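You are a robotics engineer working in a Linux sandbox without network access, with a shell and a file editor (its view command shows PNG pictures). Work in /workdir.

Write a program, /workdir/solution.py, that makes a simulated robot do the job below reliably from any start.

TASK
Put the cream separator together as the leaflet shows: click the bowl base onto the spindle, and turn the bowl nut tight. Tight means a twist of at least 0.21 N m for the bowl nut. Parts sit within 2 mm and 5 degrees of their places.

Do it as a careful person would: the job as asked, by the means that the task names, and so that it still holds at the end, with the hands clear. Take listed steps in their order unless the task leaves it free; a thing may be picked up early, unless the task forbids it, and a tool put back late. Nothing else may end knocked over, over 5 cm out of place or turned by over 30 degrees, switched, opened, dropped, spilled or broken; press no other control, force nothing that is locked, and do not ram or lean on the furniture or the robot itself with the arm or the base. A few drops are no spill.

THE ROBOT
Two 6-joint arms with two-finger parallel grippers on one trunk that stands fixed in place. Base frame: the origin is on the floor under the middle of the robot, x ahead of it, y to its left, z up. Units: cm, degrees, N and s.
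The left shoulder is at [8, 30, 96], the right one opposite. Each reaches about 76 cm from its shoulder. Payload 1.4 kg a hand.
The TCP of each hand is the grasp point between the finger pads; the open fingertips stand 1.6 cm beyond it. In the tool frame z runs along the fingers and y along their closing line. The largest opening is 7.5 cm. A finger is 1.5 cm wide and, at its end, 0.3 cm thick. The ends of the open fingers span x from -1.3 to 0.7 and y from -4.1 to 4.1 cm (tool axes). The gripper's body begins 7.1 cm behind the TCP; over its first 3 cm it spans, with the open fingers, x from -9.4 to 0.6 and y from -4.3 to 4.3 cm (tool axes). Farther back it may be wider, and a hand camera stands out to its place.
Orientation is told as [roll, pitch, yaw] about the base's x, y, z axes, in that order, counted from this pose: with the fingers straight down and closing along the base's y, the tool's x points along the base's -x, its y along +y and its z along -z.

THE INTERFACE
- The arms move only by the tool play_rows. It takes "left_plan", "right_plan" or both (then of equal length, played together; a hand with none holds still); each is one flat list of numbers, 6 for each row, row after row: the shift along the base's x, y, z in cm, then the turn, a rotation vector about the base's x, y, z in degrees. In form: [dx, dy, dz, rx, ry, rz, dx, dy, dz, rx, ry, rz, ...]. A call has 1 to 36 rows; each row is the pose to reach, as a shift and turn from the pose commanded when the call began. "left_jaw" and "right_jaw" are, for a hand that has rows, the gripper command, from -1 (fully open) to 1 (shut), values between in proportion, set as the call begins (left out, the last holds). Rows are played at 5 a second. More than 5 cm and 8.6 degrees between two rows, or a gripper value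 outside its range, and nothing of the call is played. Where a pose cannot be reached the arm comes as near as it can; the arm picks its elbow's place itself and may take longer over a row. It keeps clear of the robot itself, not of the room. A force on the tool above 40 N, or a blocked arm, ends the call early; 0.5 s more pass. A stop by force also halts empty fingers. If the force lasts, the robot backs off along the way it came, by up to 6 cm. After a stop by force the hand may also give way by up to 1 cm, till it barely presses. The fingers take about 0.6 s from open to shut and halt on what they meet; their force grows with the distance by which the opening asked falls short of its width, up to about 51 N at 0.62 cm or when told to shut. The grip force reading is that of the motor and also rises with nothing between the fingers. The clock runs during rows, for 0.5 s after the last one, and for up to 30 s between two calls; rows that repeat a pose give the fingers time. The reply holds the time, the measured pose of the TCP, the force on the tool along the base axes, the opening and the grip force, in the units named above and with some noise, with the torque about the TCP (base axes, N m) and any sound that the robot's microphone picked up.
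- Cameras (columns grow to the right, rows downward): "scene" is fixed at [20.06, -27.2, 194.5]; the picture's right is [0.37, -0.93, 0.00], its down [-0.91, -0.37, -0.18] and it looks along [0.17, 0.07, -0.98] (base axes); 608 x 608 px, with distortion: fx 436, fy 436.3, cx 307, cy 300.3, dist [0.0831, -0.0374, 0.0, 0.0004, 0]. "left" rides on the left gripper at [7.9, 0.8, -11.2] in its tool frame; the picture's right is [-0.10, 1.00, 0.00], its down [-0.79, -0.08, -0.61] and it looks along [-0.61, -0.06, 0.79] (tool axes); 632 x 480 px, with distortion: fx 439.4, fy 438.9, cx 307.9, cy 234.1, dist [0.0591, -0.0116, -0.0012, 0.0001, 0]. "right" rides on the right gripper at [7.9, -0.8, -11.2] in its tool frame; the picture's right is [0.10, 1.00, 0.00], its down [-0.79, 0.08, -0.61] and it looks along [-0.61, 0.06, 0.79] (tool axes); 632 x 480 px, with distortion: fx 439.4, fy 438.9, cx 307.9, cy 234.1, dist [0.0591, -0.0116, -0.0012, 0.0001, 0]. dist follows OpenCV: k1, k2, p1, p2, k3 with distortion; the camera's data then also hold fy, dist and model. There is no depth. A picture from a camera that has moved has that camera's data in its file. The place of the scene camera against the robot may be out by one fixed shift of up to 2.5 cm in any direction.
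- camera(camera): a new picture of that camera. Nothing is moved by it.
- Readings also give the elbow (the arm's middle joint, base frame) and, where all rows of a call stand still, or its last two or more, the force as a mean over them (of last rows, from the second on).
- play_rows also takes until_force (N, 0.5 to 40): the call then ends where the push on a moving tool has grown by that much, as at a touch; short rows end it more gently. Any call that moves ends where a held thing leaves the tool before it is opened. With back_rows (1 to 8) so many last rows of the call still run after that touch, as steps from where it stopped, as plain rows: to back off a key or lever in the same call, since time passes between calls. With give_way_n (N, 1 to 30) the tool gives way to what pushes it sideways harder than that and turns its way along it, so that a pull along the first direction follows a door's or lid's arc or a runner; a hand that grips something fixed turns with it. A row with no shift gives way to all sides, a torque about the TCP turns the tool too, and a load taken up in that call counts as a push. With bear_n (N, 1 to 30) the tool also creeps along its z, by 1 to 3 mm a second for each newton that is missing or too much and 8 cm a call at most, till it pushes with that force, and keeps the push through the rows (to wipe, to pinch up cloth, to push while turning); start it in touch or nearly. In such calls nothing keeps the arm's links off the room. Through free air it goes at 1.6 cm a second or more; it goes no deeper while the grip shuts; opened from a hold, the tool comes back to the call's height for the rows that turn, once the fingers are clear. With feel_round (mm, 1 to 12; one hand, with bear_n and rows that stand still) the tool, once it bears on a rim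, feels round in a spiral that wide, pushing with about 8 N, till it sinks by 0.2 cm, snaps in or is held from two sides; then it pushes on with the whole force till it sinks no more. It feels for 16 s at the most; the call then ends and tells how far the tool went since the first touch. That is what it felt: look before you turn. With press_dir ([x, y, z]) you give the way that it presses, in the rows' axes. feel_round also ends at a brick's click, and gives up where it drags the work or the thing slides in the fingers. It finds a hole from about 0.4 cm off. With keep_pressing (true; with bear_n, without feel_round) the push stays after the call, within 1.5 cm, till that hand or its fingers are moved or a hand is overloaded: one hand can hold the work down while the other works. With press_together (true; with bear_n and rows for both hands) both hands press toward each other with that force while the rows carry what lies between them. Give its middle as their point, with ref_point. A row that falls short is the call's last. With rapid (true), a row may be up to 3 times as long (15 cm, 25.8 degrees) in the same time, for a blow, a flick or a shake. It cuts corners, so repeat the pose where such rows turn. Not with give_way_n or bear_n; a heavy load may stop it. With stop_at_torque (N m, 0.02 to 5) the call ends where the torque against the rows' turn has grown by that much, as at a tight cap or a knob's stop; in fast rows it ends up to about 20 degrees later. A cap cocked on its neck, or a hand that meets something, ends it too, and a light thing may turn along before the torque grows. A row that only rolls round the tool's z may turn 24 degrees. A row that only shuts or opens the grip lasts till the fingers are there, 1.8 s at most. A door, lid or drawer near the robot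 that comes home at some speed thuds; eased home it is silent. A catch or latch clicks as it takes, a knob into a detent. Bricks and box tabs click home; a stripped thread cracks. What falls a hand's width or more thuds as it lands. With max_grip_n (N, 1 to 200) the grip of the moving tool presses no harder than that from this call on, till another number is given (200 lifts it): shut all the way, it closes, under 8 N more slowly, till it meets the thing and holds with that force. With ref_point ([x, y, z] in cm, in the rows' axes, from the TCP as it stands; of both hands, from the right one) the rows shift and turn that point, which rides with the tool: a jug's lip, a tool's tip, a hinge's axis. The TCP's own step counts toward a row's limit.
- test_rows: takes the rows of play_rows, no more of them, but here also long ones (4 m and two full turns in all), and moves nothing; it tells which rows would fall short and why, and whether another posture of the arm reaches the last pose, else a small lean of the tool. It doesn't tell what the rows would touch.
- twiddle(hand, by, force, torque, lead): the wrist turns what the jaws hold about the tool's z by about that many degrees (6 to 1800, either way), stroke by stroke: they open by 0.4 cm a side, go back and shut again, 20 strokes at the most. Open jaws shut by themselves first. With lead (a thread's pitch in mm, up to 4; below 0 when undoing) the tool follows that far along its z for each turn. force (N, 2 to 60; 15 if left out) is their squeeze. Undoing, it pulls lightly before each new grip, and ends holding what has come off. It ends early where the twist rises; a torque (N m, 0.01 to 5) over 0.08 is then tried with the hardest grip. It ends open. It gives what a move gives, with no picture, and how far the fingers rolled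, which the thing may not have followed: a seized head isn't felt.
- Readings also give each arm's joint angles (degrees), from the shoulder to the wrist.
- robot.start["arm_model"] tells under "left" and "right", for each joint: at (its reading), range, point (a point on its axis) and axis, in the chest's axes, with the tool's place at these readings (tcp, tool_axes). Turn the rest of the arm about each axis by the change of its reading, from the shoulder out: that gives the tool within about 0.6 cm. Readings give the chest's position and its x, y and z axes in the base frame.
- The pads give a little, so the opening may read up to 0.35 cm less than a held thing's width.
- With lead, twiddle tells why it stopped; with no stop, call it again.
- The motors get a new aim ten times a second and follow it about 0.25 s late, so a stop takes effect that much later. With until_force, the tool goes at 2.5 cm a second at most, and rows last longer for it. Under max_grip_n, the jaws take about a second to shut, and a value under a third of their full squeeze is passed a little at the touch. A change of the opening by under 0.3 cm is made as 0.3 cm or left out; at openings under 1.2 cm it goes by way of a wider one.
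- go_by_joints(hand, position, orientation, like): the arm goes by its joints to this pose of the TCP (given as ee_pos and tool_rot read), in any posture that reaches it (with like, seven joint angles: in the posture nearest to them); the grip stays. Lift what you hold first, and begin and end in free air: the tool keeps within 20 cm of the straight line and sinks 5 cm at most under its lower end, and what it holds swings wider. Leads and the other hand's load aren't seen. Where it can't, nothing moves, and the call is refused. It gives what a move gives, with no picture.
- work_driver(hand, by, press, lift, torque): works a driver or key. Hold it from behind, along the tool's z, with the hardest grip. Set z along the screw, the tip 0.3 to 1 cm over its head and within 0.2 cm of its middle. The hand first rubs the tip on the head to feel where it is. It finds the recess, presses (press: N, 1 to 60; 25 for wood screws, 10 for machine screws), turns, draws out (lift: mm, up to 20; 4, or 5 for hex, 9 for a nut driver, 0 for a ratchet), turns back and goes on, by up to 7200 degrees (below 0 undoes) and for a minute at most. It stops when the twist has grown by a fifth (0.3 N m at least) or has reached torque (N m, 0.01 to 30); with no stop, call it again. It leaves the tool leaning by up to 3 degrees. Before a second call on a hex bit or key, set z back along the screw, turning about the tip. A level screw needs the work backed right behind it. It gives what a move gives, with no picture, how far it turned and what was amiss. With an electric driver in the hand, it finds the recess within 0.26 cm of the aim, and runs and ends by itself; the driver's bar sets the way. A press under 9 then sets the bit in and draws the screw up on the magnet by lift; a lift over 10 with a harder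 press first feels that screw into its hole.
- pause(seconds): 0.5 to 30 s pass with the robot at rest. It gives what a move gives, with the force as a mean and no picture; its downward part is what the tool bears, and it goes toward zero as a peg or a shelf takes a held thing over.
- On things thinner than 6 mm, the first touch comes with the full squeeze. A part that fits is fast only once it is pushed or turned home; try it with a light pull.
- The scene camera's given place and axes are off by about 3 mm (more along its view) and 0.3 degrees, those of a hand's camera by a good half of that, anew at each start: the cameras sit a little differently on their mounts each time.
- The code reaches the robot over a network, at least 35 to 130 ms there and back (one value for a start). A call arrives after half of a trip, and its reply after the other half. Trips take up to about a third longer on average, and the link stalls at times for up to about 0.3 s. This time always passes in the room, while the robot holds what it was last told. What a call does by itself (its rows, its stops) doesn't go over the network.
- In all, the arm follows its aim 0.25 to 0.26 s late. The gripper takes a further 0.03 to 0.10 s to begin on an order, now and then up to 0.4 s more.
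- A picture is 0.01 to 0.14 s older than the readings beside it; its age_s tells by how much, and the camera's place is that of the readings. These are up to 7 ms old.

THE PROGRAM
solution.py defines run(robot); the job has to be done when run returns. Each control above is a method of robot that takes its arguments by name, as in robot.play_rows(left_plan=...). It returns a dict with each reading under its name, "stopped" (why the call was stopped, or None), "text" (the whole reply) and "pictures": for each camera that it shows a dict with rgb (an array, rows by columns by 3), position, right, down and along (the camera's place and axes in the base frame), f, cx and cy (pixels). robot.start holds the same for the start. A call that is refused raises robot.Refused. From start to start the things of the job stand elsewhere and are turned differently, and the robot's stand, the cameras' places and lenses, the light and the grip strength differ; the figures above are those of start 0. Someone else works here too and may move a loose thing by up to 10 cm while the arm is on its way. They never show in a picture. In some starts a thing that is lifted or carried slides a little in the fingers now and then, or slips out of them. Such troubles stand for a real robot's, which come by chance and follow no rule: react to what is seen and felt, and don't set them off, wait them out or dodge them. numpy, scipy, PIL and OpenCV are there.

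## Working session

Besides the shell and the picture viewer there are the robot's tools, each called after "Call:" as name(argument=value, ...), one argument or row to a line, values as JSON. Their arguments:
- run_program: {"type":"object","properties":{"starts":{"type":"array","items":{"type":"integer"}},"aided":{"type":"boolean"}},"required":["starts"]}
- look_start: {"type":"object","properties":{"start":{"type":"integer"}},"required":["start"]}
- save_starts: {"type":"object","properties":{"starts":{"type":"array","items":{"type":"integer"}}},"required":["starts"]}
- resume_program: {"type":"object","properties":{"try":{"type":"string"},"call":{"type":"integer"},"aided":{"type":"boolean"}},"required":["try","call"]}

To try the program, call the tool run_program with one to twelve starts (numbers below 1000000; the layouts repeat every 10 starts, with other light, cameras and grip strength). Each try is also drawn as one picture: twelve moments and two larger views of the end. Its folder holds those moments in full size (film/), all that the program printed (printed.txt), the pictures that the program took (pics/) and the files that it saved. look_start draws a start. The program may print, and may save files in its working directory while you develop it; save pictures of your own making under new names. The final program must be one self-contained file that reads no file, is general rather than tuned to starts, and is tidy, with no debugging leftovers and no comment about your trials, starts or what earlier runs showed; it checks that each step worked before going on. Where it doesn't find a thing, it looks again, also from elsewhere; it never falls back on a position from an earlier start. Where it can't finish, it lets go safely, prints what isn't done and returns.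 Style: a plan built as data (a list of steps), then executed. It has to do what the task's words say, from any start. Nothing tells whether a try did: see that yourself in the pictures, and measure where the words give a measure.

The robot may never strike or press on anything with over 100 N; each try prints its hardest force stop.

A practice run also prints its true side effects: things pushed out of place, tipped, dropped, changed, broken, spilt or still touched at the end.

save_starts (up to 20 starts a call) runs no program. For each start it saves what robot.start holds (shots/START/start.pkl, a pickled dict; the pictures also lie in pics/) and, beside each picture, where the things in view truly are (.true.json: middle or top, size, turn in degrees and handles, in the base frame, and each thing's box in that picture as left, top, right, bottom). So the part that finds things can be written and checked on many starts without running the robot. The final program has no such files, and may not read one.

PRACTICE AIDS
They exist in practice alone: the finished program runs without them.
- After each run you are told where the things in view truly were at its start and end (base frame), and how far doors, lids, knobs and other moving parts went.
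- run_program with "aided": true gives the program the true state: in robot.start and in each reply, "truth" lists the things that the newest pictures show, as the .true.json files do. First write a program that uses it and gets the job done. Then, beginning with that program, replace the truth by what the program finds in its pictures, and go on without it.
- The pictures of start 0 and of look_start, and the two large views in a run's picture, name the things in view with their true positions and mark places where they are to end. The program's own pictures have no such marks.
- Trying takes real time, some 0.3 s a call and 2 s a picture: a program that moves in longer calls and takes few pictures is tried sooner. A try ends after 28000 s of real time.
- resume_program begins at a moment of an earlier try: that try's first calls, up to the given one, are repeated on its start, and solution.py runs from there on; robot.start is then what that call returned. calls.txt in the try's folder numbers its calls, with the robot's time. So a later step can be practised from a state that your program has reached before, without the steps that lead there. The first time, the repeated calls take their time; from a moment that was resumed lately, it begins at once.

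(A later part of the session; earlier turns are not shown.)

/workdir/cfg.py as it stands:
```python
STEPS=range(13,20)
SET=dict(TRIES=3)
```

```bash
cd /workdir; cat src/g_job.py
```

```text
# ---------------------------------------------------------------- the job

@dataclass
class Step:
    """One part of the leaflet. Heights are those of its foot above the table."""
    kind: str
    onto: str               # the part that centres it
    seat: float
    mouth: float            # where it first has to fit
    hover: float            # where it is lined up
    within: float = 0.07    # and how closely
    yaw: float = 0          # counted from the crank
    drop: float = 0         # how far above its seat the fingers have to let it go
    held: str = None        # what is done before they do
    finish: str = None      # what brings it home after that


DISCS = 7
PLAN = [
    Step("bowl base", "drive unit", 8.24, 9.5, 10.4, held="click"),
    Step("bowl seal", "bowl base", 8.98, 10.2, 18.9, drop=1.3, finish="push_seal"),
    Step("milk distributor", "bowl base", 9.92, 17.9, 18.9),
    *[Step("cone disc", "bowl base", 10.37 + .415 * i, 14.2, 18.9, .14, drop=.8) for i in range(DISCS)],
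    Step("top disc", "bowl base", 10.37 + .415 * DISCS, 14.2, 18.9, .1),
    Step("bowl hood", "bowl base", 9.5, 11.2, 18.9),
    Step("bowl nut", "bowl base", 16.72, 17.95, 19.4, drop=1.1, held="start_thread", finish="tighten"),
    Step("bowl guard", "drive unit", 7.83, 8.45, 18.8),
    Step("skim spout", "bowl guard", 12.83, 13.3, 18.8, yaw=120),
    Step("cream spout", "skim spout", 14.83, 16.15, 18.8, yaw=-120),
    Step("float chamber", "cream spout", 16.75, 17.25, 18.8),
    Step("milk float", "float chamber", 18.73, 21.25, 22.1),
    Step("milk tank", "float chamber", 20.68, 21.25, 22.4),
    Step("tank stopper", "milk tank", 21.62, 23.2, 24.2, drop=.9, held="press_in", finish="push_stopper"),
]
WORK_AREA = ((20, -85), (86, 47))
PARKED = np.array([-70, 0, 90, 80, 90, 0.])
TRIES = 6
SEATED = np.array([.2, .2, 3, 3])   # how far aside, high, leaning and turned a part may be seen on its seat
TIGHT = 0.25                        # N m
THREAD = 0.15                       # the nut's way in one turn


class Job:
    """Carries out the steps of the plan."""

    def __init__(self, robot):
        self.world = World(robot)
        self.way_back = None

    # Getting about

    def travel(self, arm, goal):
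        for other in self.world.arms:
            if other is not arm and goal is not PARKED:
                self.park(other)
        stations = route(self.world, arm, goal)
        legs = [arm.ramp(pair) for pair in zip(stations, stations[1:])]
        arm.play(np.vstack([np.vstack([rows, rows[-1]]) for rows in legs] + [goal]))

    def park(self, *arms):
        for arm in arms:
            if np.abs(arm.wish - PARKED).max() > 1:
                self.travel(arm, PARKED)

    def open_hand(self, arm, opening):
        """Sets the empty fingers to an opening; higher up if they would meet something here."""
        for _ in range(3):
            swept = np.vstack([arm.finger_spheres(arm.joints, width) for width in np.linspace(arm.opening, opening, 8)])
            if clearance(swept, self.world.bodies()) < 0.4:
                arm.slide(raised(arm.pose(), 3))
        arm.jaws(opening)

    def aim(self, arm, target, below, within_cm, thing=None):
        """Brings the tool to the pose that target() gives, looking again till the pictures agree."""
        for attempt in range(5):
            if arm.solve(target())[1] > 0.05:
                raise Trouble("the place is out of reach")
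            if not attempt or length(arm.offset(target())) > 2:
                self.travel(arm, arm.run_up(target()))
            arm.settle(target(), below, within_cm if attempt else 0.3)
            self.look(arm, thing)
            miss = arm.miss(arm.station(target(), below))
            log("  aim", attempt, miss)  # DEV
            if miss < within_cm * (1.3 + 0.3 * attempt):
                return
        raise Trouble("the hand does not come to rest over its place")

    # Seeing

    def survey(self):
        """Finds the parts in the scene picture, then looks them over with each hand."""
        world = self.world
        self.park(*world.arms)
        picture = world.scene.snap()
        wanted = ["drive unit"] + [step.kind for step in PLAN]
        hits = {kind: search(picture, kind, levels_of(kind)[0], *WORK_AREA) for kind in set(wanted)}
        for kind, place in share_out(wanted, hits):
            world.enter(picture, world.add(kind), place, 3.0)
            wanted.remove(kind)
        world.study(picture, world.scene, 0.1, rough=False)
        dev_picture(world, picture)  # DEV
        world.front = min((thing.place[0] for thing in world.standing()), default=35)
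        for arm in world.arms[::-1]:
            azimuths = [arm.azimuth(thing.place) for thing in world.standing() if arm.distance(thing.place) < 66] or [0]
            for i, azimuth in enumerate(np.linspace(min(azimuths) + 8, max(azimuths) - 8, 5)[::-1]):
                reach, height, pitch = ((36, 97, 0), (46, 95, 22))[i % 2]
                place = arm.chain.pivots[0] * [1, 1, 0] + turned((reach, height), math.radians(azimuth))
                self.travel(arm, arm.solve(pitched(place, azimuth, pitch))[0])
                world.look(arm)
        for thing in world.things: log(thing.kind, thing.place, thing.yaw, thing.seen)  # DEV
        for part in [world.add(kind) for kind in wanted] + world.standing():
            if part.kind in PARTS and not part.seen:
                with suppress(Trouble):
                    self.find(part)
        if not world.drive.standing:
            raise Trouble("the drive unit is not to be seen")

    def find(self, part):
        """Looks for a part where it was last, then where the scene picture suggests, then all over the table."""
        world = self.world

        def places():
            if part.place.any():
                yield part.place
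            self.park(*world.arms)
            picture = world.scene.snap()
            hits = [hit for level in levels_of(part.kind) for hit in search(picture, part.kind, level, *WORK_AREA)]
            for _, place in open_hits(part.kind, sorted(hits, key=lambda hit: -hit[0]), world.taken(part, {}))[:4]:
                yield place
            for y, x in itertools.product(range(-75, 40, 22), (6, 26)):
                yield np.array([world.front + x, y, TABLE])

        for place in places():
            for _ in range(3):
                view = viewpoint(world, part, np.append(place[:2], TABLE))
                log("FIND", part.kind, place, bool(view))  # DEV
                if not view:
                    break
                self.travel(*view)
                part.standing = False
                picture, shares = world.look(view[0])
                world.spot(picture, part, place, shares)
                if not part.standing:
                    break
                world.look(view[0])
                if length((part.place - place)[:2]) < 3:
                    return
                place = part.place
        raise Trouble(f"the {part.kind} is not to be seen standing on the table")

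    def look(self, arm, thing=None):
        """Takes a picture, and makes sure of the part in the hand and of the thing that the hand is going for."""
        expected = thing and thing.pose
        picture, shares = self.world.look(arm)
        if arm.load:
            self.see_load(arm, picture)
        if thing:
            moved = length(step_between(expected, thing.pose) / [2, 2, .7, 1, 1, 15]) > 1
            thing.seen = shares.get(thing, 0) > 0.38 and not moved
            if not thing.seen:
                raise Trouble(f"the {thing.kind} is not where it was")
        return picture

    def see_load(self, arm, picture):
        """Measures how the part lies in the hand, where it may have slid."""
        part, tool = arm.load, arm.pose()
        turn = np.kron(np.eye(2), tool[:3, :3])
        spread = turn @ np.diag(np.square([.25, .06, .25, 1.5, 5, 1.5])) @ turn.T
        pads = frame(np.eye(3), carry(tool, np.array([0.1, 0, GRIPS[part.kind].depth])))
        slides = [[0, 0, -down, *tool[:3, 1] * tilt] for down in (0, 0.8) for tilt in (0, -12, 12, -26, 26)]
        guesses = nudged(pads, np.array(slides)) @ np.linalg.inv(pads) @ tool @ arm.hold
        pose, share = picture.best_fit(part.shape, guesses, 0.55, self.world.bodies(part), pads[:3, 3], spread)
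        log("  load", share, "moved", step_between(arm.hold, np.linalg.inv(tool) @ pose), "tilt", tilt_of(pose), "opening", arm.opening)  # DEV
        if share < 0.36:
            raise Trouble(f"the {part.kind} is not to be seen in the hand")
        arm.hold = np.linalg.inv(tool) @ pose

    def inspect(self, arm, part, seat):
        """Measures how a part sits on its seat: its shift and turn from there. Returns whether it was seen.

        Without an arm, or if that one does not see the part, it is looked at from a step back.
        """
        world, spouted = self.world, bool(part.shape.blocks)
        for attempt in range(3):
            if arm is None or spouted or attempt:
                view = viewpoint(world, part, carry(part.pose, np.array([6 * spouted, 0, 1 + 2 * attempt])))
                if not view:
                    continue
                self.travel(*view)
                arm = view[0]
            picture = self.look(arm)
            yaw = facing(picture, part.shape, part.place, part.yaw, 30) if spouted else part.yaw
            guesses = [upright(part.place, yaw)] + [
                nudged(upright(seat.place, yaw), np.array([0, 0, height, *lean, 0]))
                for height in (0, .5, 1, seat.mouth) for lean in ((0, 0), (8, 0), (-8, 0), (0, 8), (0, -8))]
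            pose, share = picture.best_fit(part.shape, guesses, 0.55, world.bodies(part), part.place, SITTING,
                                           seat.place[2] - 0.3)
            part.miss = step_between(upright(seat.place, seat.yaw if spouted else yaw), pose)
            log("  left", part.place - seat.place, share, part.miss); dev_truth(world, part, pose)  # DEV
            if share > 0.5 - 0.05 * attempt:
                return True
        return False

    # Handling

    def take(self, part, leg):
        """Grips a part and lifts it clear."""
        world, arm, grip = self.world, leg.arm, leg.grip
        rise = grip.headroom(part)

        def grasp():
            return grip.tool(part.place, part.yaw + leg.heading, leg.pitch, leg.side)

        self.open_hand(arm, grip.opening(grip.gap))
        world.belief.blur(part.cells[:2], 0.15)
        self.aim(arm, lambda: raised(grasp(), rise), rise, 0.11, part)
        arm.slide(grasp())
        if arm.offset(grasp())[2] > 0.7:
            raise Trouble("the fingers are held up")
        arm.trim(grasp(), 0.25, 0.2)
        arm.jaws(0, 6, 9)
        arm.jaws(0, grip.force, 4)
        log("  shut", arm.offset(grasp()), arm.opening, arm.reading[arm.side + "_gripper_force"])  # DEV
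        if abs(arm.opening - grip.width) > 0.5:
            arm.jaws(grip.opening(grip.gap))
            raise Trouble(f"the fingers did not close on the {part.kind}")
        stand, lifted = part.stand, raised(grasp(), max(rise, world.lift_for(part, part.place)))
        origin = stand_site(stand, part.kind) if stand else table_site(world.drive, part.place)
        self.way_back = replace(leg, site=origin, yaw=part.yaw) if stand or part.place[2] < TABLE + 1 else leg
        arm.load, arm.hold, part.standing, part.stand = part, np.linalg.inv(arm.pose()) @ part.pose, False, None
        arm.hold[1, 3] = -leg.side * grip.aside
        arm.slide(lifted)
        if stand:
            world.jog(stand)
        self.look(arm)

    def lower(self, leg):
        """Lines the part in the hand up over its site and lowers it there."""
        arm, site = leg.arm, leg.site
        brink = site.drop if site.drop > site.mouth else site.mouth + 0.7

        def lined_up(slack):
            if site.within >= 0.1 or site.hover - brink < 1:
                return True
            arm.slide(leg.tool(brink))
            self.look(arm)
            log("  brink", arm.offset(leg.tool(brink))); dev_truth(self.world, arm.load, arm.pose() @ arm.hold)  # DEV
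            if abs(arm.offset(leg.tool(brink))[1]) > slack:
                return False
            arm.trim(leg.tool(brink), 0.07, 0.25)
            return True

        def landed():
            arm.slide(leg.tool(site.drop or -0.1))
            self.look(arm)
            log("  lowered", arm.offset(leg.tool(0)), tilt_of(arm.pose() @ arm.hold), arm.reading[arm.side + "_ft_force"]); dev_truth(self.world, arm.load, arm.pose() @ arm.hold)  # DEV
            return arm.offset(leg.tool(site.drop))[2] < 0.3 + site.drop / 8

        for attempt in range(5):
            self.aim(arm, lambda: leg.tool(site.hover), site.hover - site.mouth, site.within, site.stand)
            dev_truth(self.world, arm.load, arm.pose() @ arm.hold)  # DEV
            if lined_up(0.08 + 0.03 * attempt):
                if landed():
                    return
                self.circle(leg)
                if landed():
                    return
            arm.slide(leg.tool(site.hover))
        raise Trouble(f"the {arm.load.kind} does not go down to its place")

    def circle(self, leg):
        """Moves a part that has caught on a rim round in a spiral, under a light push, for it to drop in."""
        height, turns = leg.arm.offset(leg.tool(0))[2] - 0.1, np.linspace(0, 3, 28)
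        spiral = turned([1, 0], math.pi * (1 + 2 * turns))[:, :2] * (0.15 + 0.08 * turns)[:, None]
        leg.arm.sweep(np.array([leg.tool(height, *shift) for shift in [*spiral, (0, 0)]]), 4)
        log("  circled", leg.arm.offset(leg.tool(0)))  # DEV

    def let_go(self, leg):
        """Opens the fingers and rises clear of the part."""
        arm, site, part = leg.arm, leg.site, leg.arm.load
        pose = arm.pose() @ arm.hold
        arm.load, part.stand = None, site.stand
        part.put(site.place, bearing(pose[:, 0]), [.1, .1, .06, 2], site.anchor)
        arm.jaws(leg.grip.opening(leg.grip.slack))
        arm.slide(raised(arm.pose(), leg.grip.headroom(part)))

    def draw_near(self, part):
        """Hooks the fingertips into a spout that lies too far off for a grip, and draws it nearer."""
        if not part.shape.blocks:
            raise Trouble(f"no grip takes the {part.kind} to its place")
        arm, yaw, pitch = best_hold(self.world, part, SPOUT_HOOK, part.pose)
        ways = [np.linspace(0, turned((far, 0), math.radians(yaw + 180 + aside)), 2 * far)
                for far in (8, 6, 4, 2) for aside in (0, -20, 20)]
        ways = [way for way in ways if has_room(self.world, part, upright(part.place + way, part.yaw))]
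        if not ways:
            raise Trouble(f"there is no room to draw the {part.kind} nearer")
        log("DRAW", part.place, ways[0][-1], arm.side, pitch)  # DEV
        self.open_hand(arm, SPOUT_HOOK.width)
        self.aim(arm, lambda: raised(SPOUT_HOOK.tool(part.place, yaw, pitch), 2.5), 2.5, 0.15, part)
        hook = SPOUT_HOOK.tool(part.place, yaw, pitch)
        arm.slide(hook)
        arm.trim(hook, 0.3, 0.2)
        part.seen = False
        arm.sweep(frame(hook[:3, :3], hook[:3, 3] + np.vstack([ways[0], ways[0][-2]])), 1.5)
        part.put(part.place + ways[0][-1], part.yaw, [.5, .5, .03, 10])
        arm.slide(raised(arm.pose(), 3))

    # Bringing parts home

    def click(self, leg):
        """Presses the bowl base down till its catch is heard."""
        for force in (20, 28, 33):
            leg.arm.press(force)
            log("  press", force, step_between(upright(leg.site.place, leg.yaw), leg.arm.pose() @ leg.arm.hold), leg.arm.reading[leg.arm.side + "_ft_force"])  # DEV
            if "heard" in leg.arm.reading["text"]:
                return
        raise Trouble("the bowl base does not click onto the spindle")

    def reach_for(self, part, seat, grip, height):
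        """Brings the fingers down to a part that is on its way home. Returns the arm and the tool's pose."""
        arm, yaw, pitch = best_hold(self.world, part, grip, upright(seat.place + height * UP))

        def tool():
            return grip.tool(seat.place + height * UP, yaw, pitch)

        self.open_hand(arm, grip.opening(grip.gap))
        self.aim(arm, lambda: raised(tool(), 2.2), 1.8, 0.08)
        arm.slide(tool())
        return arm, tool()

    def push(self, part, seat, grip, height, force):
        """Pushes a part down with the fingertips. Returns whether it is then seen on its seat."""
        arm, tool = self.reach_for(part, seat, grip, height)
        arm.press(force)
        arm.slide(raised(tool, 2))
        part.put(seat.place, part.yaw, [.1, .1, .3, 2], seat.anchor)
        return self.inspect(arm, part, seat) and part.miss[2] < 0.16 and length(part.miss[3:5]) < 3

    def push_seal(self, seal, seat):
        """Pushes the seal down over the hub; one that lies askew is centred first."""
        for force in (22, 29, 33):
            for swing in (-45, 45) if length(seal.miss[3:5]) > 5 or force > 22 else ():
                arm, tool = self.reach_for(seal, seat, replace(SEAL_SQUEEZE, swing=swing), 0)
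                arm.jaws(0, 6, 9)
                log("  squeezed", arm.opening)  # DEV
                arm.jaws(FULL_OPENING)
                arm.slide(raised(tool, 3))
            if self.push(seal, seat, SEAL_PUSH, 0.2, force):
                return
        raise Trouble("the bowl seal does not go home")

    def press_in(self, leg):
        """Presses the stopper into its socket."""
        arm = leg.arm
        arm.slide(leg.tool(0))
        for force in (15, 23, 30):
            arm.press(force)
            self.look(arm)
            log("  press", force, arm.offset(leg.tool(0)), tilt_of(arm.pose() @ arm.hold), arm.reading[arm.side + "_ft_force"]); dev_truth(self.world, arm.load, arm.pose() @ arm.hold)  # DEV

    def push_stopper(self, stopper, seat):
        """Pushes the stopper down by its knob if it still stands high."""
        if stopper.miss[2] > -0.16 and not any(
                self.push(stopper, seat, STOPPER_PUSH, stopper.miss[2] - 0.4, force) for force in (28, 33)):
            raise Trouble("the tank stopper does not go home")

    def start_thread(self, leg):
        """Gives the nut a first turn under a push, and makes sure that it is on its thread."""
        arm = leg.arm
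        for _ in range(3):
            poses = np.array([replace(leg, yaw=leg.yaw - turn).tool(0.85) for turn in range(0, 51, 5)])
            with suppress(Stopped):
                arm.sweep(poses[np.cumprod(arm.reaches(poses)[1]) > 0], 6, stop_at_torque=TIGHT)
            self.look(arm)
            log("  started", arm.offset(leg.tool(0)), tilt_of(arm.pose() @ arm.hold)); dev_truth(self.world, arm.load, arm.pose() @ arm.hold)  # DEV
            if arm.offset(leg.tool(0))[2] < leg.site.mouth - 0.12:
                return
            arm.slide(raised(arm.pose(), 2))
            self.lower(leg)
        raise Trouble("the bowl nut does not go onto its thread")

    def tighten(self, nut, seat):
        """Turns the nut down stroke by stroke, then on with a hard grip till its twist has been felt twice."""
        world, grip, height = self.world, GRIPS[nut.kind], nut.miss[2]
        arm, tool = self.reach_for(nut, seat, grip, height)
        azimuth, pitch = arm.azimuth(seat.place), 180 - tilt_of(tool)

        def stroke(swings):
            return np.array([grip.tool(seat.place + height * UP, azimuth + swing, pitch) for swing in swings])

        swings = np.linspace(-56, 56, 17)
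        joints, reached = arm.reaches(stroke(swings))
        swings = swings[reached & (clearance(arm.body_spheres(joints), world.bodies()) > 1)]
        sink, felt = THREAD * np.ptp(swings) / 360, 0
        for count in range(int(height / sink) + 12):
            dev_state(self)  # DEV
            arm.jaws(grip.opening(grip.slack), rows=1)
            arm.sweep(stroke(swings[swings > wrap(bearing(arm.pose()[:, 2]) - azimuth) - 5]))
            arm.jaws(0, 38 if height < 0.12 else 12, 1)
            try:
                arm.sweep(stroke(swings[::-1]), 4 if height > 0.75 else 2, stop_at_torque=TIGHT)
                twisted = arm.twist(seat.place) > TIGHT + 0.08
            except Stopped as stop:
                twisted = "torque" in str(stop)
            log("  stroke", count, height, "swing", wrap(bearing(arm.pose()[:, 2]) - azimuth), "twist", twisted, arm.twist(seat.place), arm.opening, arm.reading[arm.side + "_gripper_force"], "up", arm.offset(stroke([0])[0])[2])  # DEV
            height = max(height - sink, 0)
            if count % 4 == 3 or twisted:
                nut.put(seat.place + height * UP, nut.yaw, [.03, .03, .12, 2], seat.anchor)
                self.look(arm)
                height = nut.place[2] - seat.place[2]
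                log("  nut", height); dev_truth(world, nut, nut.pose)  # DEV
                felt += twisted and height < 0.12
                if felt == 2:
                    break
        arm.jaws(grip.opening(grip.slack))
        arm.slide(raised(arm.pose(), grip.headroom(nut)))
        nut.miss[2] = height
        if felt < 2:
            raise Trouble("the bowl nut does not come tight")

    # The steps

    def move_on(self, part, step, patience):
        """Takes a part one leg further on its way to its seat."""
        world, seat = self.world, self.seat_of(step)
        if not (part.standing and part.seen):
            if length((part.place - seat.place)[:2]) < 3 and self.check(None, part, step, patience):
                return
            self.find(part)
        leg = plan_leg(world, part, seat, 15) or plan_leg(world, part, seat, 50)
        if leg is None:
            self.draw_near(part)
            return
        log("LEG", part.kind, leg.arm.side, leg.pitch, leg.side, "swing", wrap(part.yaw + leg.heading - leg.arm.azimuth(part.place)), wrap(leg.yaw + leg.heading - leg.arm.azimuth(leg.site.place)), "to", leg.site.place)  # DEV
        self.take(part, leg)
        self.lower(leg)
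        if leg.site is seat and step.held:
            getattr(self, step.held)(leg)
        self.let_go(leg)
        if leg.site is seat and not self.check(leg.arm, part, step, patience):
            raise Trouble(f"the {part.kind} is not to be seen where it was put")

    def check(self, arm, part, step, patience):
        """Looks whether a part is on its seat, or on its way there for the step's finish. Returns whether it was seen."""
        seat = self.seat_of(step)
        rest = 0.6 * step.drop * bool(step.finish)
        part.put(seat.place + rest * UP, part.yaw, [.1, .1, .06 + rest / 2, 2], seat.anchor)
        part.fitted = True
        part.fitted = part.seen = part.standing = self.inspect(arm, part, seat)
        faults = np.array([length(part.miss[:2]), part.miss[2], length(part.miss[3:5]), abs(part.miss[5])])
        if part.seen and (faults > ([.7, 1.6, 20, 20] if step.finish else SEATED * patience)).any():
            part.fitted = False
            part.put(seat.place + part.miss[:3], seat.yaw + part.miss[5], [.1, .1, .1, 2], seat.anchor)
            raise Trouble(f"the {part.kind} does not sit in its place")
        return part.seen

    def seat_of(self, step):
        """A part's seat: between the middle of the part below it and the spindle's axis."""
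        drive, below = self.world.drive, self.world.standing(step.onto)[0]
        return Site(below, step.seat, step.hover - step.seat, step.mouth - step.seat, step.drop, step.within,
                    (drive.place - below.place)[:2] / 2, drive.yaw + step.yaw)

    def fit(self, step):
        """Does one step of the plan. After a trouble it frees the hands and tries again."""
        world = self.world
        loose = [thing for thing in world.things if thing.kind == step.kind and not thing.fitted]
        part = min(loose, key=lambda thing: (not thing.standing, world.arms[0].distance(thing.place)))
        for attempt in range(TRIES):
            try:
                for _ in range(5):
                    if not part.fitted:
                        self.move_on(part, step, 1 + 0.2 * attempt)
                if not part.fitted:
                    raise Trouble(f"the {part.kind} does not get to its place")
                if step.finish:
                    getattr(self, step.finish)(part, self.seat_of(step))
                return
            except (Trouble, ValueError) as trouble:
                log("TROUBLE", trouble, "" if isinstance(trouble, Trouble) else traceback.format_exc())  # DEV
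                for arm in world.arms:
                    self.free(arm)
                if attempt == TRIES - 1:
                    raise Trouble(trouble) from trouble
                print(f"Trying again, as {trouble}.")

    def put_back(self, arm):
        """Sets the part in the hand down where it came from, or else on another free site."""
        world, part, back = self.world, arm.load, self.way_back
        others = [replace(back, site=site, yaw=arm.azimuth(site.place) - back.heading)
                  for site in empty_stands(world, part) or empty_spots(world, part)]
        for leg in [back] + [leg for leg in others if leg.site.stand or has_room(world, part, upright(leg.site.place, leg.yaw))]:
            if arm.opening < back.grip.width / 2 - 0.1:
                return
            with suppress(Trouble):
                arm.slide(raised(arm.pose(), world.lift_for(part, (arm.pose() @ arm.hold)[:3, 3])))
                self.lower(leg)
                self.let_go(leg)
                return
        with suppress(Trouble):
            self.travel(arm, arm.run_up(back.tool(back.site.hover)))
            arm.slide(back.tool(back.site.drop))
            self.let_go(back)

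    def free(self, arm):
        """Empties a hand and lifts it clear."""
        if arm.load:
            self.put_back(arm)
        if arm.load:
            arm.load.put((arm.pose() @ arm.hold)[:3, 3], arm.load.yaw, [3, 3, 3, 10])
            arm.load.standing, arm.load = False, None
        with suppress(Trouble):
            if clearance(arm.spheres(arm.joints[None]), self.world.bodies())[0] < 1.5:
                arm.jaws(arm.opening + 1)
                arm.slide(raised(arm.pose(), 5))


def run(robot):
    job = Job(robot)
    undone = list(PLAN)
    try:
        job.survey()
        while undone:
            job.fit(undone[0])
            del undone[0]
    except Trouble as trouble:
        print(f"Stopped, as {trouble}. Not done: {', '.join(step.kind for step in undone)}.")
    with suppress(Trouble):
        job.park(*job.world.arms)
```

```bash
cd /workdir; cat src/e_world.py; cat src/b_shapes.py
```

```text
# ---------------------------------------------------------------- what is known of the table

STANDING = np.diag(np.square([.4, .4, .01, .05, .05, 5]))       # the doubt of a part's pose on its level
SITTING = np.diag(np.square([.15, .15, .4, 4, 4, 4]))           # and just after it was let go
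JOLT = np.array([.2, .2, .2, .3, .3, .3])                       # and that of a tool whose joints' play has shifted


class Thing:
    """A part or a stand: where the belief has it, and whether it stands there."""

    def __init__(self, belief, kind):
        self.belief, self.kind, self.shape = belief, kind, SHAPES[kind]
        self.cells = belief.add(np.zeros(4), np.zeros((4, 4)))
        self.standing, self.fitted, self.seen, self.stand = False, False, False, None
        self.miss = np.zeros(6)     # its shift and turn from its seat, as last measured

    @property
    def place(self):
        return self.belief.mean[self.cells[:3]]

    @property
    def yaw(self):
        return self.belief.mean[self.cells[3]]

    @property
    def pose(self):
        return upright(self.place, self.yaw)

    def put(self, place, yaw, spread, like=None):
        self.belief.set(self.cells, np.append(place, yaw), spread, like and like.cells)
        self.standing = True


class SceneCamera:
    def __init__(self, robot, belief):
        self.robot, self.belief = robot, belief
        self.given = Picture(robot.start["pictures"]["scene"]).pose
        self.cells = belief.add(np.zeros(6), np.diag(np.square([1.3, 1.3, 1.3, .25, .25, .25])))

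    def camera_pose(self):
        return nudged(self.given, self.belief.mean[self.cells])

    def camera_rates(self):
        turns = np.radians(np.cross(self.camera_pose()[:3, 3], np.eye(3)))
        return np.block([[np.eye(3), np.zeros((3, 3))], [turns, np.eye(3)]])

    def snap(self):
        picture = Picture(self.robot.camera(camera="scene")["pictures"]["scene"])
        picture.pose = self.camera_pose()
        return picture


class World:
    """The things on the table, and the cameras that tell where they are."""

    def __init__(self, robot):
        self.belief = Belief()
        self.arms = [Arm(robot, side, self.belief) for side in HANDS]
        self.scene = SceneCamera(robot, self.belief)
        self.things = []
        self.front = None       # the least x at which parts stood

    @property
    def drive(self):
        return next(thing for thing in self.things if thing.kind == "drive unit")

    def add(self, kind):
        self.things.append(Thing(self.belief, kind))
        return self.things[-1]

    def standing(self, kind=None):
        return [thing for thing in self.things if thing.standing and kind in (None, thing.kind)]

    def bodies(self, *but):
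        """The shapes and poses of everything that stands or is held."""
        held = [(arm.load.shape, arm.pose() @ arm.hold) for arm in self.arms if arm.load and arm.load not in but]
        return held + [(thing.shape, thing.pose) for thing in self.standing() if thing not in but]

    def rates(self, camera, camera_rates, thing, pivot):
        """How each cell of the belief shifts and turns a thing, about a pivot, before a camera."""
        rates = np.zeros((6, len(self.belief.mean)))
        rates[[0, 1, 2, 5], thing.cells] = 1
        shifts, turns = camera_rates[:, :3], camera_rates[:, 3:]
        rates[:, camera.cells] = -np.c_[shifts + np.radians(np.cross(turns, pivot)), turns].T
        return rates

    def outlines(self, picture, things):
        outlines = {}
        for thing in things:
            middle = within(picture.pose, thing.place + UP * thing.shape.height / 2)
            if middle[2] > 3 and (np.abs(middle[:2]) < 0.8 * middle[2] + thing.shape.span).all():
                outlines[thing] = picture.outline(thing.shape, thing.pose, self.bodies(thing))
        return {thing: outline for thing, outline in outlines.items() if len(outline) > 20}

    def line_up(self, picture, camera, things):
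        """Moves the belief to where the things roughly show, by the largest group of matches that agree."""
        belief, camera_rates, sightings = self.belief, camera.camera_rates(), []
        for thing in things:
            middle = thing.place + UP * thing.shape.height / 2
            slopes = (picture.project(middle + 0.01 * np.eye(3)) - picture.project(middle)).T * 100
            rates = slopes @ self.rates(camera, camera_rates, thing, middle)[:3]
            doubt = math.sqrt(np.trace(rates @ belief.cov @ rates.T))
            if doubt > 2.5 and thing.shape.radius:
                shifts, scores = picture.match([(thing.shape, thing.pose)], min(2.5 * doubt + 4, 110), self.bodies(thing))
                if scores.max() > SURE:
                    sightings.append((scores.max(), rates, shifts[scores.argmax()], 1.5 * picture.shrink_at(middle)))
        sightings.sort(key=lambda sighting: -sighting[0])
        groups = [(0, 0)]
        for seed in range(min(len(sightings), 5)):
            change, cov, worth = np.zeros(len(belief.mean)), belief.cov, 0
            for score, rates, shift, noise in [sightings[seed], *sightings[:seed], *sightings[seed + 1:]]:
                firmness = np.linalg.inv(rates @ cov @ rates.T + noise ** 2 * np.eye(2))
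                miss = shift - rates @ change
                if miss @ firmness @ miss < 14:
                    gain = cov @ rates.T @ firmness
                    change, cov, worth = change + gain @ miss, cov - gain @ rates @ cov, worth + score
            groups.append((worth, change))
        belief.mean = belief.mean + max(groups, key=lambda group: group[0])[1]

    def study(self, picture, camera, trust=1.0, rough=True):
        """Updates the belief by a picture.

        Returns, for each thing in view, the share of its outline on edges, and the share of all outlines.
        """
        belief, prior = self.belief, self.belief.mean.copy()
        picture.pose = camera.camera_pose()
        outlines = self.outlines(picture, self.standing())
        if rough:
            self.line_up(picture, camera, sorted(outlines, key=lambda thing: -len(outlines[thing]))[:10])
        for reach in (6, 4, 3, 2, 2):
            picture.pose, camera_rates = camera.camera_pose(), camera.camera_rates()
            if reach in (6, 3):
                outlines = self.outlines(picture, self.standing())
            info, draw, shares = np.zeros(belief.cov.shape), np.zeros(len(prior)), {}
            for thing, outline in outlines.items():
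                own_info, own_draw, shares[thing] = picture.pull(placed(outline, thing.pose), reach, thing.place)
                if reach > 2 or shares[thing] > 0.3:
                    rates = self.rates(camera, camera_rates, thing, thing.place)
                    info, draw = info + trust * rates.T @ own_info @ rates, draw + trust * rates.T @ own_draw
            cov = np.linalg.solve(np.eye(len(prior)) + belief.cov @ info, belief.cov)
            belief.mean = prior + cov @ (draw + info @ (belief.mean - prior))
        belief.cov = (cov + cov.T) / 2
        return shares, np.average(list(shares.values()), weights=[len(o) for o in outlines.values()]) if shares else 0

    def look(self, arm):
        """Takes and studies a hand's picture. Returns it with the shares of the things' outlines that it bears out."""
        belief = self.belief
        for thing in self.standing():
            belief.blur(thing.cells, [.004, .004, .002, .02])
        picture = arm.snap()
        before = arm.pose()  # DEV
        prior = belief.copy()
        shares, fit = self.study(picture, arm)
        if fit < 0.55 and shares:
            first, (belief.mean, belief.cov) = belief.copy(), map(np.copy, prior)
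            belief.blur(arm.cells[42:48], JOLT)
            other_shares, other_fit = self.study(picture, arm)
            log("  again", fit, other_fit)  # DEV
            if other_fit > fit + 0.08:
                shares, fit = other_shares, other_fit
            else:
                belief.mean, belief.cov = first
        if fit < 0.36:
            log("  picture not matched", dev_shares(shares))  # DEV
            (belief.mean, belief.cov), shares = prior, dict.fromkeys(shares, 0)
        picture.pose = arm.camera_pose()
        for thing in shares:
            if shares[thing] < 0.55 and thing.shape.radius and not thing.fitted and thing.kind != "drive unit":
                self.follow(picture, thing, shares)
            thing.seen |= shares[thing] > 0.45
        dev_picture(self, picture); log("  look", arm.side, "jump", step_between(before, arm.pose()), dev_shares(shares))  # DEV
        return picture, shares

    def jog(self, stand):
        """Allows for a stand having been pushed a little, along with those on its board and what waits on them."""
        group = [thing for thing in self.standing() if (thing.stand or thing).kind == stand.kind]
        middle = np.mean([thing.place for thing in group], 0)
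        ways = np.zeros((len(self.belief.mean), 3))
        for thing in group:
            x, y, _ = np.radians(thing.place - middle)
            ways[thing.cells] = np.array([[1, 0, -y], [0, 1, x], [0, 0, 0], [0, 0, 1]]) * [.15, .15, .8]
        self.belief.cov += ways @ ways.T

    def follow(self, picture, thing, shares):
        """Looks for a loose thing that shows badly: close to where it was, and for a part then farther round."""
        others = self.bodies(thing)
        if len(picture.outline(thing.shape, thing.pose, others)) < 80:
            return
        pose, share = picture.measure(thing.shape, thing.pose, others, thing.place, STANDING)
        if share > max(0.55, shares[thing] + 0.15):
            step = step_between(thing.pose, pose)
            log("  nudged", thing.kind, step, shares[thing], share)  # DEV
            for moved in filter(None, (thing, thing.stand)):
                self.belief.mean[moved.cells] += [*step[:2], 0, step[5] * (moved is thing and thing.kind in PARTS)]
                self.belief.blur(moved.cells, [.15, .15, .01, 1.5])
            shares[thing] = share
        elif share < 0.4 and thing.kind in PARTS:
            self.spot(picture, thing, thing.place, shares)

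    def taken(self, part, shares):
        """The kinds and places of the other parts, but for those that the shares cast doubt on."""
        return [(other.kind, other.place) for other in self.standing()
                if other is not part and other.kind in PARTS and shares.get(other, 1) > 0.35]

    def spot(self, picture, part, centre, shares):
        """Searches a hand's picture for a part round a place, and enters it where it shows well."""
        fits = [(None, 0)]
        for level in levels_of(part.kind):
            hits = search(picture, part.kind, level, centre[:2] - 13, centre[:2] + 13)
            for _, place in open_hits(part.kind, hits, self.taken(part, shares))[:2]:
                guess = upright(place, facing(picture, part.shape, place) if part.shape.blocks else 0)
                others = self.bodies(part, part.stand) + group_at(part.kind, place)[1:]
                if len(picture.outline(part.shape, guess, others)) > 50:
                    fits.append(picture.measure(part.shape, guess, others, place, STANDING))
        pose, share = max(fits, key=lambda fit: fit[1])
        log("  spot", part.kind, part.place, pose is not None and pose[:3, 3], share)  # DEV
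        if share > 0.58 or share > 0.42 and length(pose[:3, 3] - part.place) < 1:
            self.enter(picture, part, pose[:3, 3], 0.4)
            shares[part] = share

    def enter(self, picture, part, place, spread):
        """Takes a part, and the stand that it waits on, into the belief where a picture shows it."""
        part.put(place, facing(picture, part.shape, place) if part.shape.blocks else 0, [spread, spread, .03, 4])
        kind, height = STANDS.get(part.kind, (None, 0))
        if kind and place[2] > TABLE + height / 2:
            foot = place - UP * height
            known = [stand for stand in self.standing(kind) if length(stand.place - foot) < 3]
            part.stand = known[0] if known else part.stand or self.add(kind)
            part.stand.put(foot, 0 if SHAPES[kind].radius else facing(picture, SHAPES[kind], foot), [.06, .06, .03, 4], part)
        else:
            part.stand = None

    def lift_for(self, part, place):
        """How far a part at a place has to rise to be well above all that lies under or within it."""
        return max(other.place[2] + other.shape.height + 1 - place[2] if length((other.place - place)[:2])
                   < max(part.shape.radius, other.shape.radius) else 0 for other in self.standing() if other is not part)

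# ---------------------------------------------------------------- the parts' shapes

@dataclass
class Block:
    """A box on a turned body, by its extents in the body's frame. Only a sharp one's edges are looked for."""
    x: tuple
    y: tuple
    z: tuple
    colour: str
    sharp: bool = True

    def __post_init__(self):
        self.low, self.high = np.array([self.x, self.y, self.z], float).T

    def corners(self, height):
        return np.array([[self.x[i], self.y[j], height] for i, j in ((0, 0), (1, 0), (1, 1), (0, 1))])

    def edges(self):
        """The ends of each edge and the direction that it is seen from."""
        foot, top = map(self.corners, self.z)
        for i in range(4 if self.sharp else 0):
            yield top[i - 1], top[i], UP
            side = np.cross(foot[i] - foot[i - 1], UP)
            yield foot[i - 1], foot[i], side / length(side)

    def clearance(self, points):
        beyond = np.maximum(self.low - points, points - self.high)
        return length(np.maximum(beyond, 0)) + np.minimum(beyond.max(-1), 0)

    def hides(self, points, eye):
        way = eye - points + 1e-9
        ends = np.array([(self.low - points) / way, (self.high - points) / way])
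        return np.maximum(ends.min(0).max(-1), 1e-4) < np.minimum(ends.max(0).min(-1), 1)


class Shape:
    """A turned body. Its section is a list of corners (radius, height), counter-clockwise."""

    def __init__(self, colour, section, blocks=()):
        self.colour, self.blocks = colour, blocks
        self.corners = np.array(section, float).reshape(-1, 2)
        self.sides = np.roll(self.corners, -1, 0) - self.corners
        self.normals = self.sides[:, ::-1] * [1, -1] / length(self.sides)[:, None]
        self.radius, self.height = self.corners.max(0, initial=0)
        self.height = max([self.height] + [block.z[1] for block in blocks])
        self.span = max([self.radius] + [length(block.corners(0)).max() for block in blocks])

    def hides(self, points, eye):
        """Which points the body hides from the eye; all in its own frame."""
        hidden = np.zeros(len(points), bool)
        middle, way = UP * self.height / 2, eye - points
        share = np.clip(((middle - points) * way).sum(1) / (way * way).sum(1), 0, 1)
        near = length(points + share[:, None] * way - middle) < math.hypot(self.span, self.height / 2)
        if near.any():
            hidden[near] = self._crosses(points[near], way[near])
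            for block in self.blocks:
                hidden[near] |= block.hides(points[near], eye)
        return hidden

    def _crosses(self, points, way):
        (r, z), (dr, dz) = self.corners.T, self.sides.T
        flat = np.abs(dz) < 1e-3
        slope = dr / np.where(flat, 1, dz)
        pp, pw, ww = ((a[:, :2] * b[:, :2]).sum(1)[:, None] for a, b in ((points, points), (points, way), (way, way)))
        height, climb = points[:, 2:], way[:, 2:] + 1e-9
        r0, r1 = r + slope * (height - z), slope * climb
        a, b, c = ww - r1 * r1 + 1e-9, pw - r0 * r1, pp - r0 * r0
        root = np.sqrt(np.maximum(b * b - a * c, 0))
        hit = np.zeros(a.shape, bool)
        for t in ((-b - root) / a, (-b + root) / a):
            rise = height + t * climb - z
            hit |= ~flat & (root > 0) & (t > 1e-4) & (t < 1) & (rise * (rise - dz) < 0)
        t = (z - height) / climb
        out = np.sqrt(np.maximum(pp + 2 * t * pw + t * t * ww, 0)) - r
        return (hit | flat & (t > 1e-4) & (t < 1) & (out * (out - dr) < 0)).any(1)

    def outline(self, eye, gap, section=True, blocks=True):
        """Points a gap apart on the edges that the eye sees: place, tangent and the way out of the body."""
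        rows = [np.zeros((0, 3, 3))]
        reach, toward = math.hypot(*eye[:2]) + 1e-6, math.atan2(eye[1], eye[0])
        for i, ((r, z), side, normal) in enumerate(zip(self.corners, self.sides, self.normals) if section else ()):
            if r > 0:
                angles = toward + np.linspace(0, 2 * math.pi, int(np.clip(2 * math.pi * r / gap, 10, 160)), False)
                out = normal + self.normals[i - 1]
                round_about = turned([1, 0], angles + math.pi / 2)
                rows.append(np.stack([turned([r, z], angles), round_about, turned(out / length(out), angles)], 1))
            count = int(length(side) / gap)
            grazing = (r - normal[1] * (eye[2] - z) / max(normal[0], 1e-6)) / reach
            if normal[0] > 0.1 and abs(grazing) < 0.98 and count:
                places = [r, z] + np.outer((np.arange(count) + 0.5) / count, side)
                for angle in toward + np.array([1, -1]) * math.acos(grazing):
                    angles = np.full(count, angle)
                    rows.append(np.stack([turned(v, angles) for v in (places, side / length(side), normal)], 1))
        for block in self.blocks if blocks else ():
            for start, end, out in block.edges():
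                count = int(length(end - start) / gap)
                places = start + np.outer((np.arange(count) + 0.5) / max(count, 1), end - start)
                rows.append(np.stack(np.broadcast_arrays(places, (end - start) / length(end - start), out), 1))
        rows = np.concatenate(rows)
        return rows[~self.hides(rows[:, 0] + 0.04 * rows[:, 2], eye)]

    def surface(self, gap):
        """Points a gap apart all over the turned body, and their normals."""
        rows = [np.zeros((0, 2, 3))]
        for corner, side, normal in zip(self.corners, self.sides, self.normals):
            rings = math.ceil(length(side) / gap)
            for ring in range(rings):
                place = corner + side * (ring + 0.5) / rings
                count = round(2 * math.pi * place[0] * length(side) / rings / gap ** 2)
                angles = 2.4 * len(rows) + np.linspace(0, 2 * math.pi, count, False)
                rows.append(np.stack([turned(place, angles), turned(normal, angles)], 1))
        return np.concatenate(rows)

    def hull(self):
        """Points that stand for the body where it must keep clear of others."""
        angles = np.linspace(0, 2 * math.pi, 16, False)
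        tips = [block.corners(z) * [share, 1, 1] for block in self.blocks for z in block.z for share in (1, .8)]
        return np.concatenate([turned(corner, angles) for corner in self.corners] + tips)

    def clearance(self, points):
        """How far points of its own frame are from the body; below 0 inside it."""
        gaps = np.full(points.shape[:-1], np.inf)
        if len(self.corners):
            offsets = np.stack([length(points[..., :2]), points[..., 2]], -1)[..., None, :] - self.corners
            share = np.clip((offsets * self.sides).sum(-1) / (self.sides ** 2).sum(-1), 0, 1)
            gaps = length(offsets - share[..., None] * self.sides).min(-1)
            level = offsets[..., 1] / (self.sides[:, 1] + 1e-9)
            crossings = ((level >= 0) & (level < 1) & (offsets[..., 0] < level * self.sides[:, 0])).sum(-1)
            gaps = np.where(crossings % 2, -gaps, gaps)
        for block in self.blocks:
            gaps = np.minimum(gaps, block.clearance(points))
        return gaps


def turned(section_points, angles):
    """Points or directions (radius, height) of a section, turned about the axis by angles in radians."""
    r, z = np.moveaxis(np.asarray(section_points, float), -1, 0)
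    return np.stack(np.broadcast_arrays(r * np.cos(angles), r * np.sin(angles), z), -1)


def channel(end, half, height, colour):
    """A spout's channel: two walls and a floor."""
    walls = [Block((5.3, end), sides, (.47, height), colour) for sides in ((-half, .22 - half), (half - .22, half))]
    return walls + [Block((5.3, end), (-half, half), (.48, .7), colour, False)]


SHAPES = {
    "drive unit": Shape("red", [(0, .78), (4.37, .78), (4.37, 7.02), (5.59, 7.02), (5.59, 7.8), (4.57, 7.8),
                                (4.57, 8.16), (4.3, 8.45), (4.2, 8.45), (4.2, 7.8), (.98, 7.8), (.98, 8.15),
                                (.47, 8.15), (.47, 9.3), (.3, 9.53), (0, 9.53)],
                        [Block((-5.37, 5.37), (-6.14, 6.14), (0, .76), "red"),
                         Block((4.4, 8.8), (-.8, .8), (1, 6.5), "steel", False),
                         Block((8.8, 14), (-1, 1), (1, 3), "wood", False)]),
    "bowl base": Shape("steel", [(0, 0), (3.18, 0), (3.18, .74), (2.55, .74), (2.55, 1.65), (.8, 1.65), (.8, 9.5),
                                 (.64, 9.72), (0, 9.72)]),
    "bowl seal": Shape("red", [(2.75, 0), (3.14, 0), (3.14, .39), (2.75, .39)]),
    "milk distributor": Shape("brass", [(.85, 0), (2.48, 0), (2.48, .3), (1.5, 1.39), (1.18, 1.39), (1.18, 5.2),
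                                        (1.02, 5.4), (.85, 5.4)]),
    "cone disc": Shape("steel", [(2.3, 0), (2.48, 0), (2.48, .3), (1.55, 1.33), (1.25, 1.33), (1.25, 1.1)]),
    "top disc": Shape("blue", [(2.3, 0), (2.48, 0), (2.48, .3), (1.54, 1.25), (1.54, 3), (1.24, 3), (1.24, 1.1)]),
    "bowl hood": Shape("steel", [(2.77, 0), (3.13, 0), (3.13, 4.18), (1.99, 5.31), (1.99, 7.2), (.85, 7.2),
                                 (.85, 6.8), (1.66, 6.8), (1.66, 5.2), (2.77, 3.9)]),
    "bowl nut": Shape("brass", [(.83, 0), (1.59, 0), (1.59, 1.24), (.83, 1.24)]),
    "bowl guard": Shape("red", [(4.68, 0), (5.04, 0), (5.04, 5.4), (4.68, 5.4)]),
    "skim spout": Shape("steel", [(4.2, 0), (4.55, 0), (4.55, .47), (5.47, .47), (5.47, 2.43), (5.19, 2.43),
                                  (5.19, .8), (3.85, .8), (2.85, 1.84), (2.49, 1.84), (3.5, .78), (3.5, .47),
                                  (4.2, .47)],
                        channel(10.9, 1.15, 1.68, "steel")),
    "cream spout": Shape("brass", [(4.75, 0), (5.05, 0), (5.05, .47), (5.47, .47), (5.47, 2.41), (5.2, 2.41),
                                   (5.2, .8), (2.75, .8), (2.55, 1.82), (2.2, 1.82), (2.36, .49), (4.75, .47)],
                         channel(9.6, .72, 1.75, "brass")),
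    "float chamber": Shape("steel", [(0, 0), (5.03, 0), (5.03, .47), (5.5, .47), (5.5, .72), (2.58, 1.39),
                                     (2.58, 1.65), (3.15, 1.65), (3.15, 4.5), (2.9, 4.5), (2.9, 1.95), (0, 1.95)]),
    "milk float": Shape("white", [(0, 0), (2.59, 0), (2.59, .7), (.7, .92), (.7, 2.04), (0, 2.04)]),
    "milk tank": Shape("steel", [(0, 0), (2.75, 0), (2.75, .59), (3.6, .59), (6.9, 3.45), (6.9, 6.54), (6.48, 6.54),
                                 (6.48, 3.5), (3.4, .94), (1.06, .94), (1.06, 2.52), (.69, 2.52), (.69, .94),
                                 (0, .94)]),
    "tank stopper": Shape("black", [(0, 0), (.58, 0), (.58, 6.53), (1.11, 6.53), (1.11, 7.7), (.9, 7.89), (0, 7.89)]),
    "holder": Shape("wood", [(0, 0), (2.39, 0), (2.39, .67), (1.39, .67), (1.39, 2.93), (.7, 2.93), (.7, .67),
                             (0, .67)]),
    "peg": Shape("wood", [(0, .8), (1.47, .8), (1.47, 2.85), (1.17, 2.85), (1.17, 3.3), (0, 3.3)],
                 [Block((-4.2, 4.2), (-4.2, 4.2), (0, .8), "wood", False)]),
    "seal stand": Shape("wood", [], [Block((-2.96, 2.96), (-3.76, 3.76), (0, .77), "wood"),
                                     Block((-.68, .68), (-3.78, 3.78), (.77, 1.98), "wood")]),
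}

TRUNK = Shape("white", [(0, 0), (19, 0), (19, 30), (0, 30)])
PARTS = [kind for kind, shape in SHAPES.items() if shape.colour != "wood"]
# What a part waits on, and how high above the table its foot is then.
STANDS = {"bowl seal": ("seal stand", 2.0), "cone disc": ("peg", 2.1), "top disc": ("peg", 2.1),
          "tank stopper": ("holder", .67)}


def levels_of(kind):
    """The heights at which a loose part's foot can be: on its stand, if it has one, and on the table."""
    return [TABLE + STANDS[kind][1], TABLE] if kind in STANDS else [TABLE]
```

```bash
cd /workdir; cat lg.sh; cat devpre.py | head -80; cat devrun.py; ls runs/024_start60 | head; grep -n "TROUBLE\|LEG" runs/024_start60/printed.txt | cut -c1-200
```

```text
#!/bin/bash
# lg.sh run from to : short log
awk -F'|' -v a=${2:-0} -v b=${3:-99999} '$1+0>=a && $1+0<=b' runs/$1*/log.txt | grep -v -E "route 1 |state|plan " | sed -E -e 's/ +/ /g' -e 's/\[ /[/g' -e 's/(^|[^0-9])0\./\1./g' | cut -c1-${W:-150}

# ---------------------------------------------------------------- DEV
import pickle, time, os, traceback
np.set_printoptions(precision=2, suppress=True, linewidth=220)
DEV = {"n": 0, "file": None, "pics": True, "t": 0, "calls": 0, "dir": "."}
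def log(*a):
    if DEV["file"] is None:
        DEV["file"] = open(DEV["dir"] + "/log.txt", "w")
    print("%d|p%d" % (DEV["calls"], DEV["n"]), *[round(float(x), 2) if isinstance(x, (float, np.floating)) else x for x in a], file=DEV["file"], flush=True)
def dev_shares(shares):
    return " ".join("%s%d" % (t.kind.split()[0 if "spout" in t.kind or "top" == t.kind[:3] else -1][:4], s * 100) for t, s in shares.items())
def dev_picture(world, picture, extra=()):
    DEV["n"] += 1
    with open(DEV["dir"] + "/poses.pkl", "ab") as f:
        pickle.dump((DEV["calls"], DEV["n"], picture.pose, picture.free[::2, ::2].tobytes() if 0 else None, [(t.kind, t.pose, t.fitted) for t in world.standing()],
                     [(a.side, a.pose(), a.opening, a.load and a.load.kind, a.hold) for a in world.arms]), f)
    if not DEV["pics"]:
        return
    im = cv2.resize(np.ascontiguousarray(picture.rgb[..., ::-1]), None, fx=2, fy=2, interpolation=cv2.INTER_CUBIC)
    def dots(points, colour):
        for x, y in picture.project(points) * 2 + .5:
            cv2.circle(im, (int(x * 8), int(y * 8)), 6, colour, -1, cv2.LINE_AA, 3)
    for thing, outline in world.outlines(picture, world.standing()).items():
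        dots(placed(outline, thing.pose)[:, 0], (0, 255, 0))
    held = [(a.load.shape, a.pose() @ a.hold) for a in world.arms if a.load]
    for shape, pose in held + list(extra):
        dots(placed(picture.outline(shape, pose, []), pose)[:, 0], (255, 0, 255))
    os.makedirs(DEV["dir"] + "/dev", exist_ok=True)
    cv2.imwrite(DEV["dir"] + "/dev/%03d.jpg" % DEV["n"], im, [cv2.IMWRITE_JPEG_QUALITY, 80])
class DevPickler(pickle.Pickler):
    def persistent_id(self, o):
        if o is DEV.get("robot"): return "robot"
        if isinstance(o, type) and globals().get(o.__name__) is o: return "class:" + o.__name__
        if isinstance(o, Shape): return "shape:" + [k for k, v in SHAPES.items() if v is o][0]
class DevUnpickler(pickle.Unpickler):
    def persistent_load(self, p):
        return DEV.get("robot") if p == "robot" else globals()[p[6:]] if p[:6] == "class:" else SHAPES[p[6:]]
def dev_state(job, **more):
    os.makedirs(DEV["dir"] + "/state", exist_ok=True)
    with open(DEV["dir"] + "/state/%04d.pkl" % DEV["calls"], "wb") as f:
        DevPickler(f, 2).dump(dict(job=job, n=DEV["n"], step=DEV.get("step"), **more))
    log("   state", DEV["calls"])
def dev_load(run, call):
    import glob
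    s = DevUnpickler(open(glob.glob("/workdir/runs/%s*/state/%04d.pkl" % (run, call))[0], "rb")).load()
    DEV["calls"], DEV["n"], DEV["step"] = call, s["n"], s["step"]
    for a in s["job"].world.arms: a.__dict__.pop("strain", None)
    return s
def dev_truth(world, part, pose):
    T = DEV.get("truth") or {}
    out = []
    below = [(t.kind, t.pose) for t in world.standing() if t.fitted and t is not part and t.kind in ("bowl guard", "skim spout", "cream spout", "float chamber", "milk float", "milk tank")]
    for kind, p in [(part.kind, pose)] + below[-6:]:
        e = carry(p, UP * SHAPES[kind].height / 2) - np.append(world.drive.place[:2], 0)
        name = kind.split()[0 if "spout" in kind else -1]
        if kind in T and kind != "cone disc":
            t = T[kind]; c = np.array(t["centre"], float); yaw = float(t["yaw"])
            c[:2] -= {"skim spout": 2.715, "cream spout": 2.065}.get(kind, 0) * np.array([math.cos(math.radians(yaw)), math.sin(math.radians(yaw))])
            out.append("%s est %s true %s t%s%s" % (name, np.round(e, 2), np.round(c, 2), t["tilt"], " yaw %.1f/%.1f" % (bearing(p[:, 0]) - world.drive.yaw, yaw) if "spout" in kind else ""))
        else:
            out.append("%s est %s" % (name, np.round(e, 2)))
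    if T: log("   TRUTH", " | ".join(out))
class DevRobot:
    def __init__(self, robot):
        self.r, self.start, self.Refused = robot, robot.start, robot.Refused
        self.tape = open("tape.pkl", "wb")
    def __getattr__(self, name):
        def call(**kw):
            DEV["calls"] += 1
            r = getattr(self.r, name)(**kw)
            DEV["t"] = r.get("time_s", DEV["t"])
            if r.get("truth"): DEV["truth"] = {t["name"]: t for t in r["truth"]}
            if r.get("stopped"): log("   STOPPED", r["stopped"])
            heard = [l for l in r["text"].splitlines() if any(w in l.lower() for w in ("sound", "heard", "click", "thud", "crack"))]
            if heard: log("   HEARD", heard)
            pickle.dump((DEV["calls"], name, kw, r), self.tape); self.tape.flush()
            return r
        return call
def run(robot):
    resumed = robot.start.get("time_s", 0) > 1
    robot = DEV["robot"] = DevRobot(robot); t = time.time()
    cfg = {}; exec(open("/workdir/cfg.py").read(), globals(), cfg)
    globals().update(cfg.get("SET", {}))
    try:
        first = 0
        if resumed:
            s = dev_load(*cfg["RESUME"]); job, first = s["job"], s["step"]
            if "resume" in cfg:
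                first = cfg["resume"](robot, job, s)
        else:
            job = Job(robot); job.survey()
        for i in [i for i in cfg.get("STEPS", range(20)) if i >= first]:
            DEV["step"] = i; dev_state(job); job.fit(PLAN[i])
        job.park(*job.world.arms); dev_state(job); print("all done")
    except Exception:
        log(traceback.format_exc()); print(traceback.format_exc()[-200:])
    print("real", round(time.time() - t), "cpu", round(time.process_time()), "calls", DEV["calls"], "pics", DEV["n"])
calls.txt
dev
film
film.png
log.txt
pics
poses.pkl
printed.txt
solution.py
state
```

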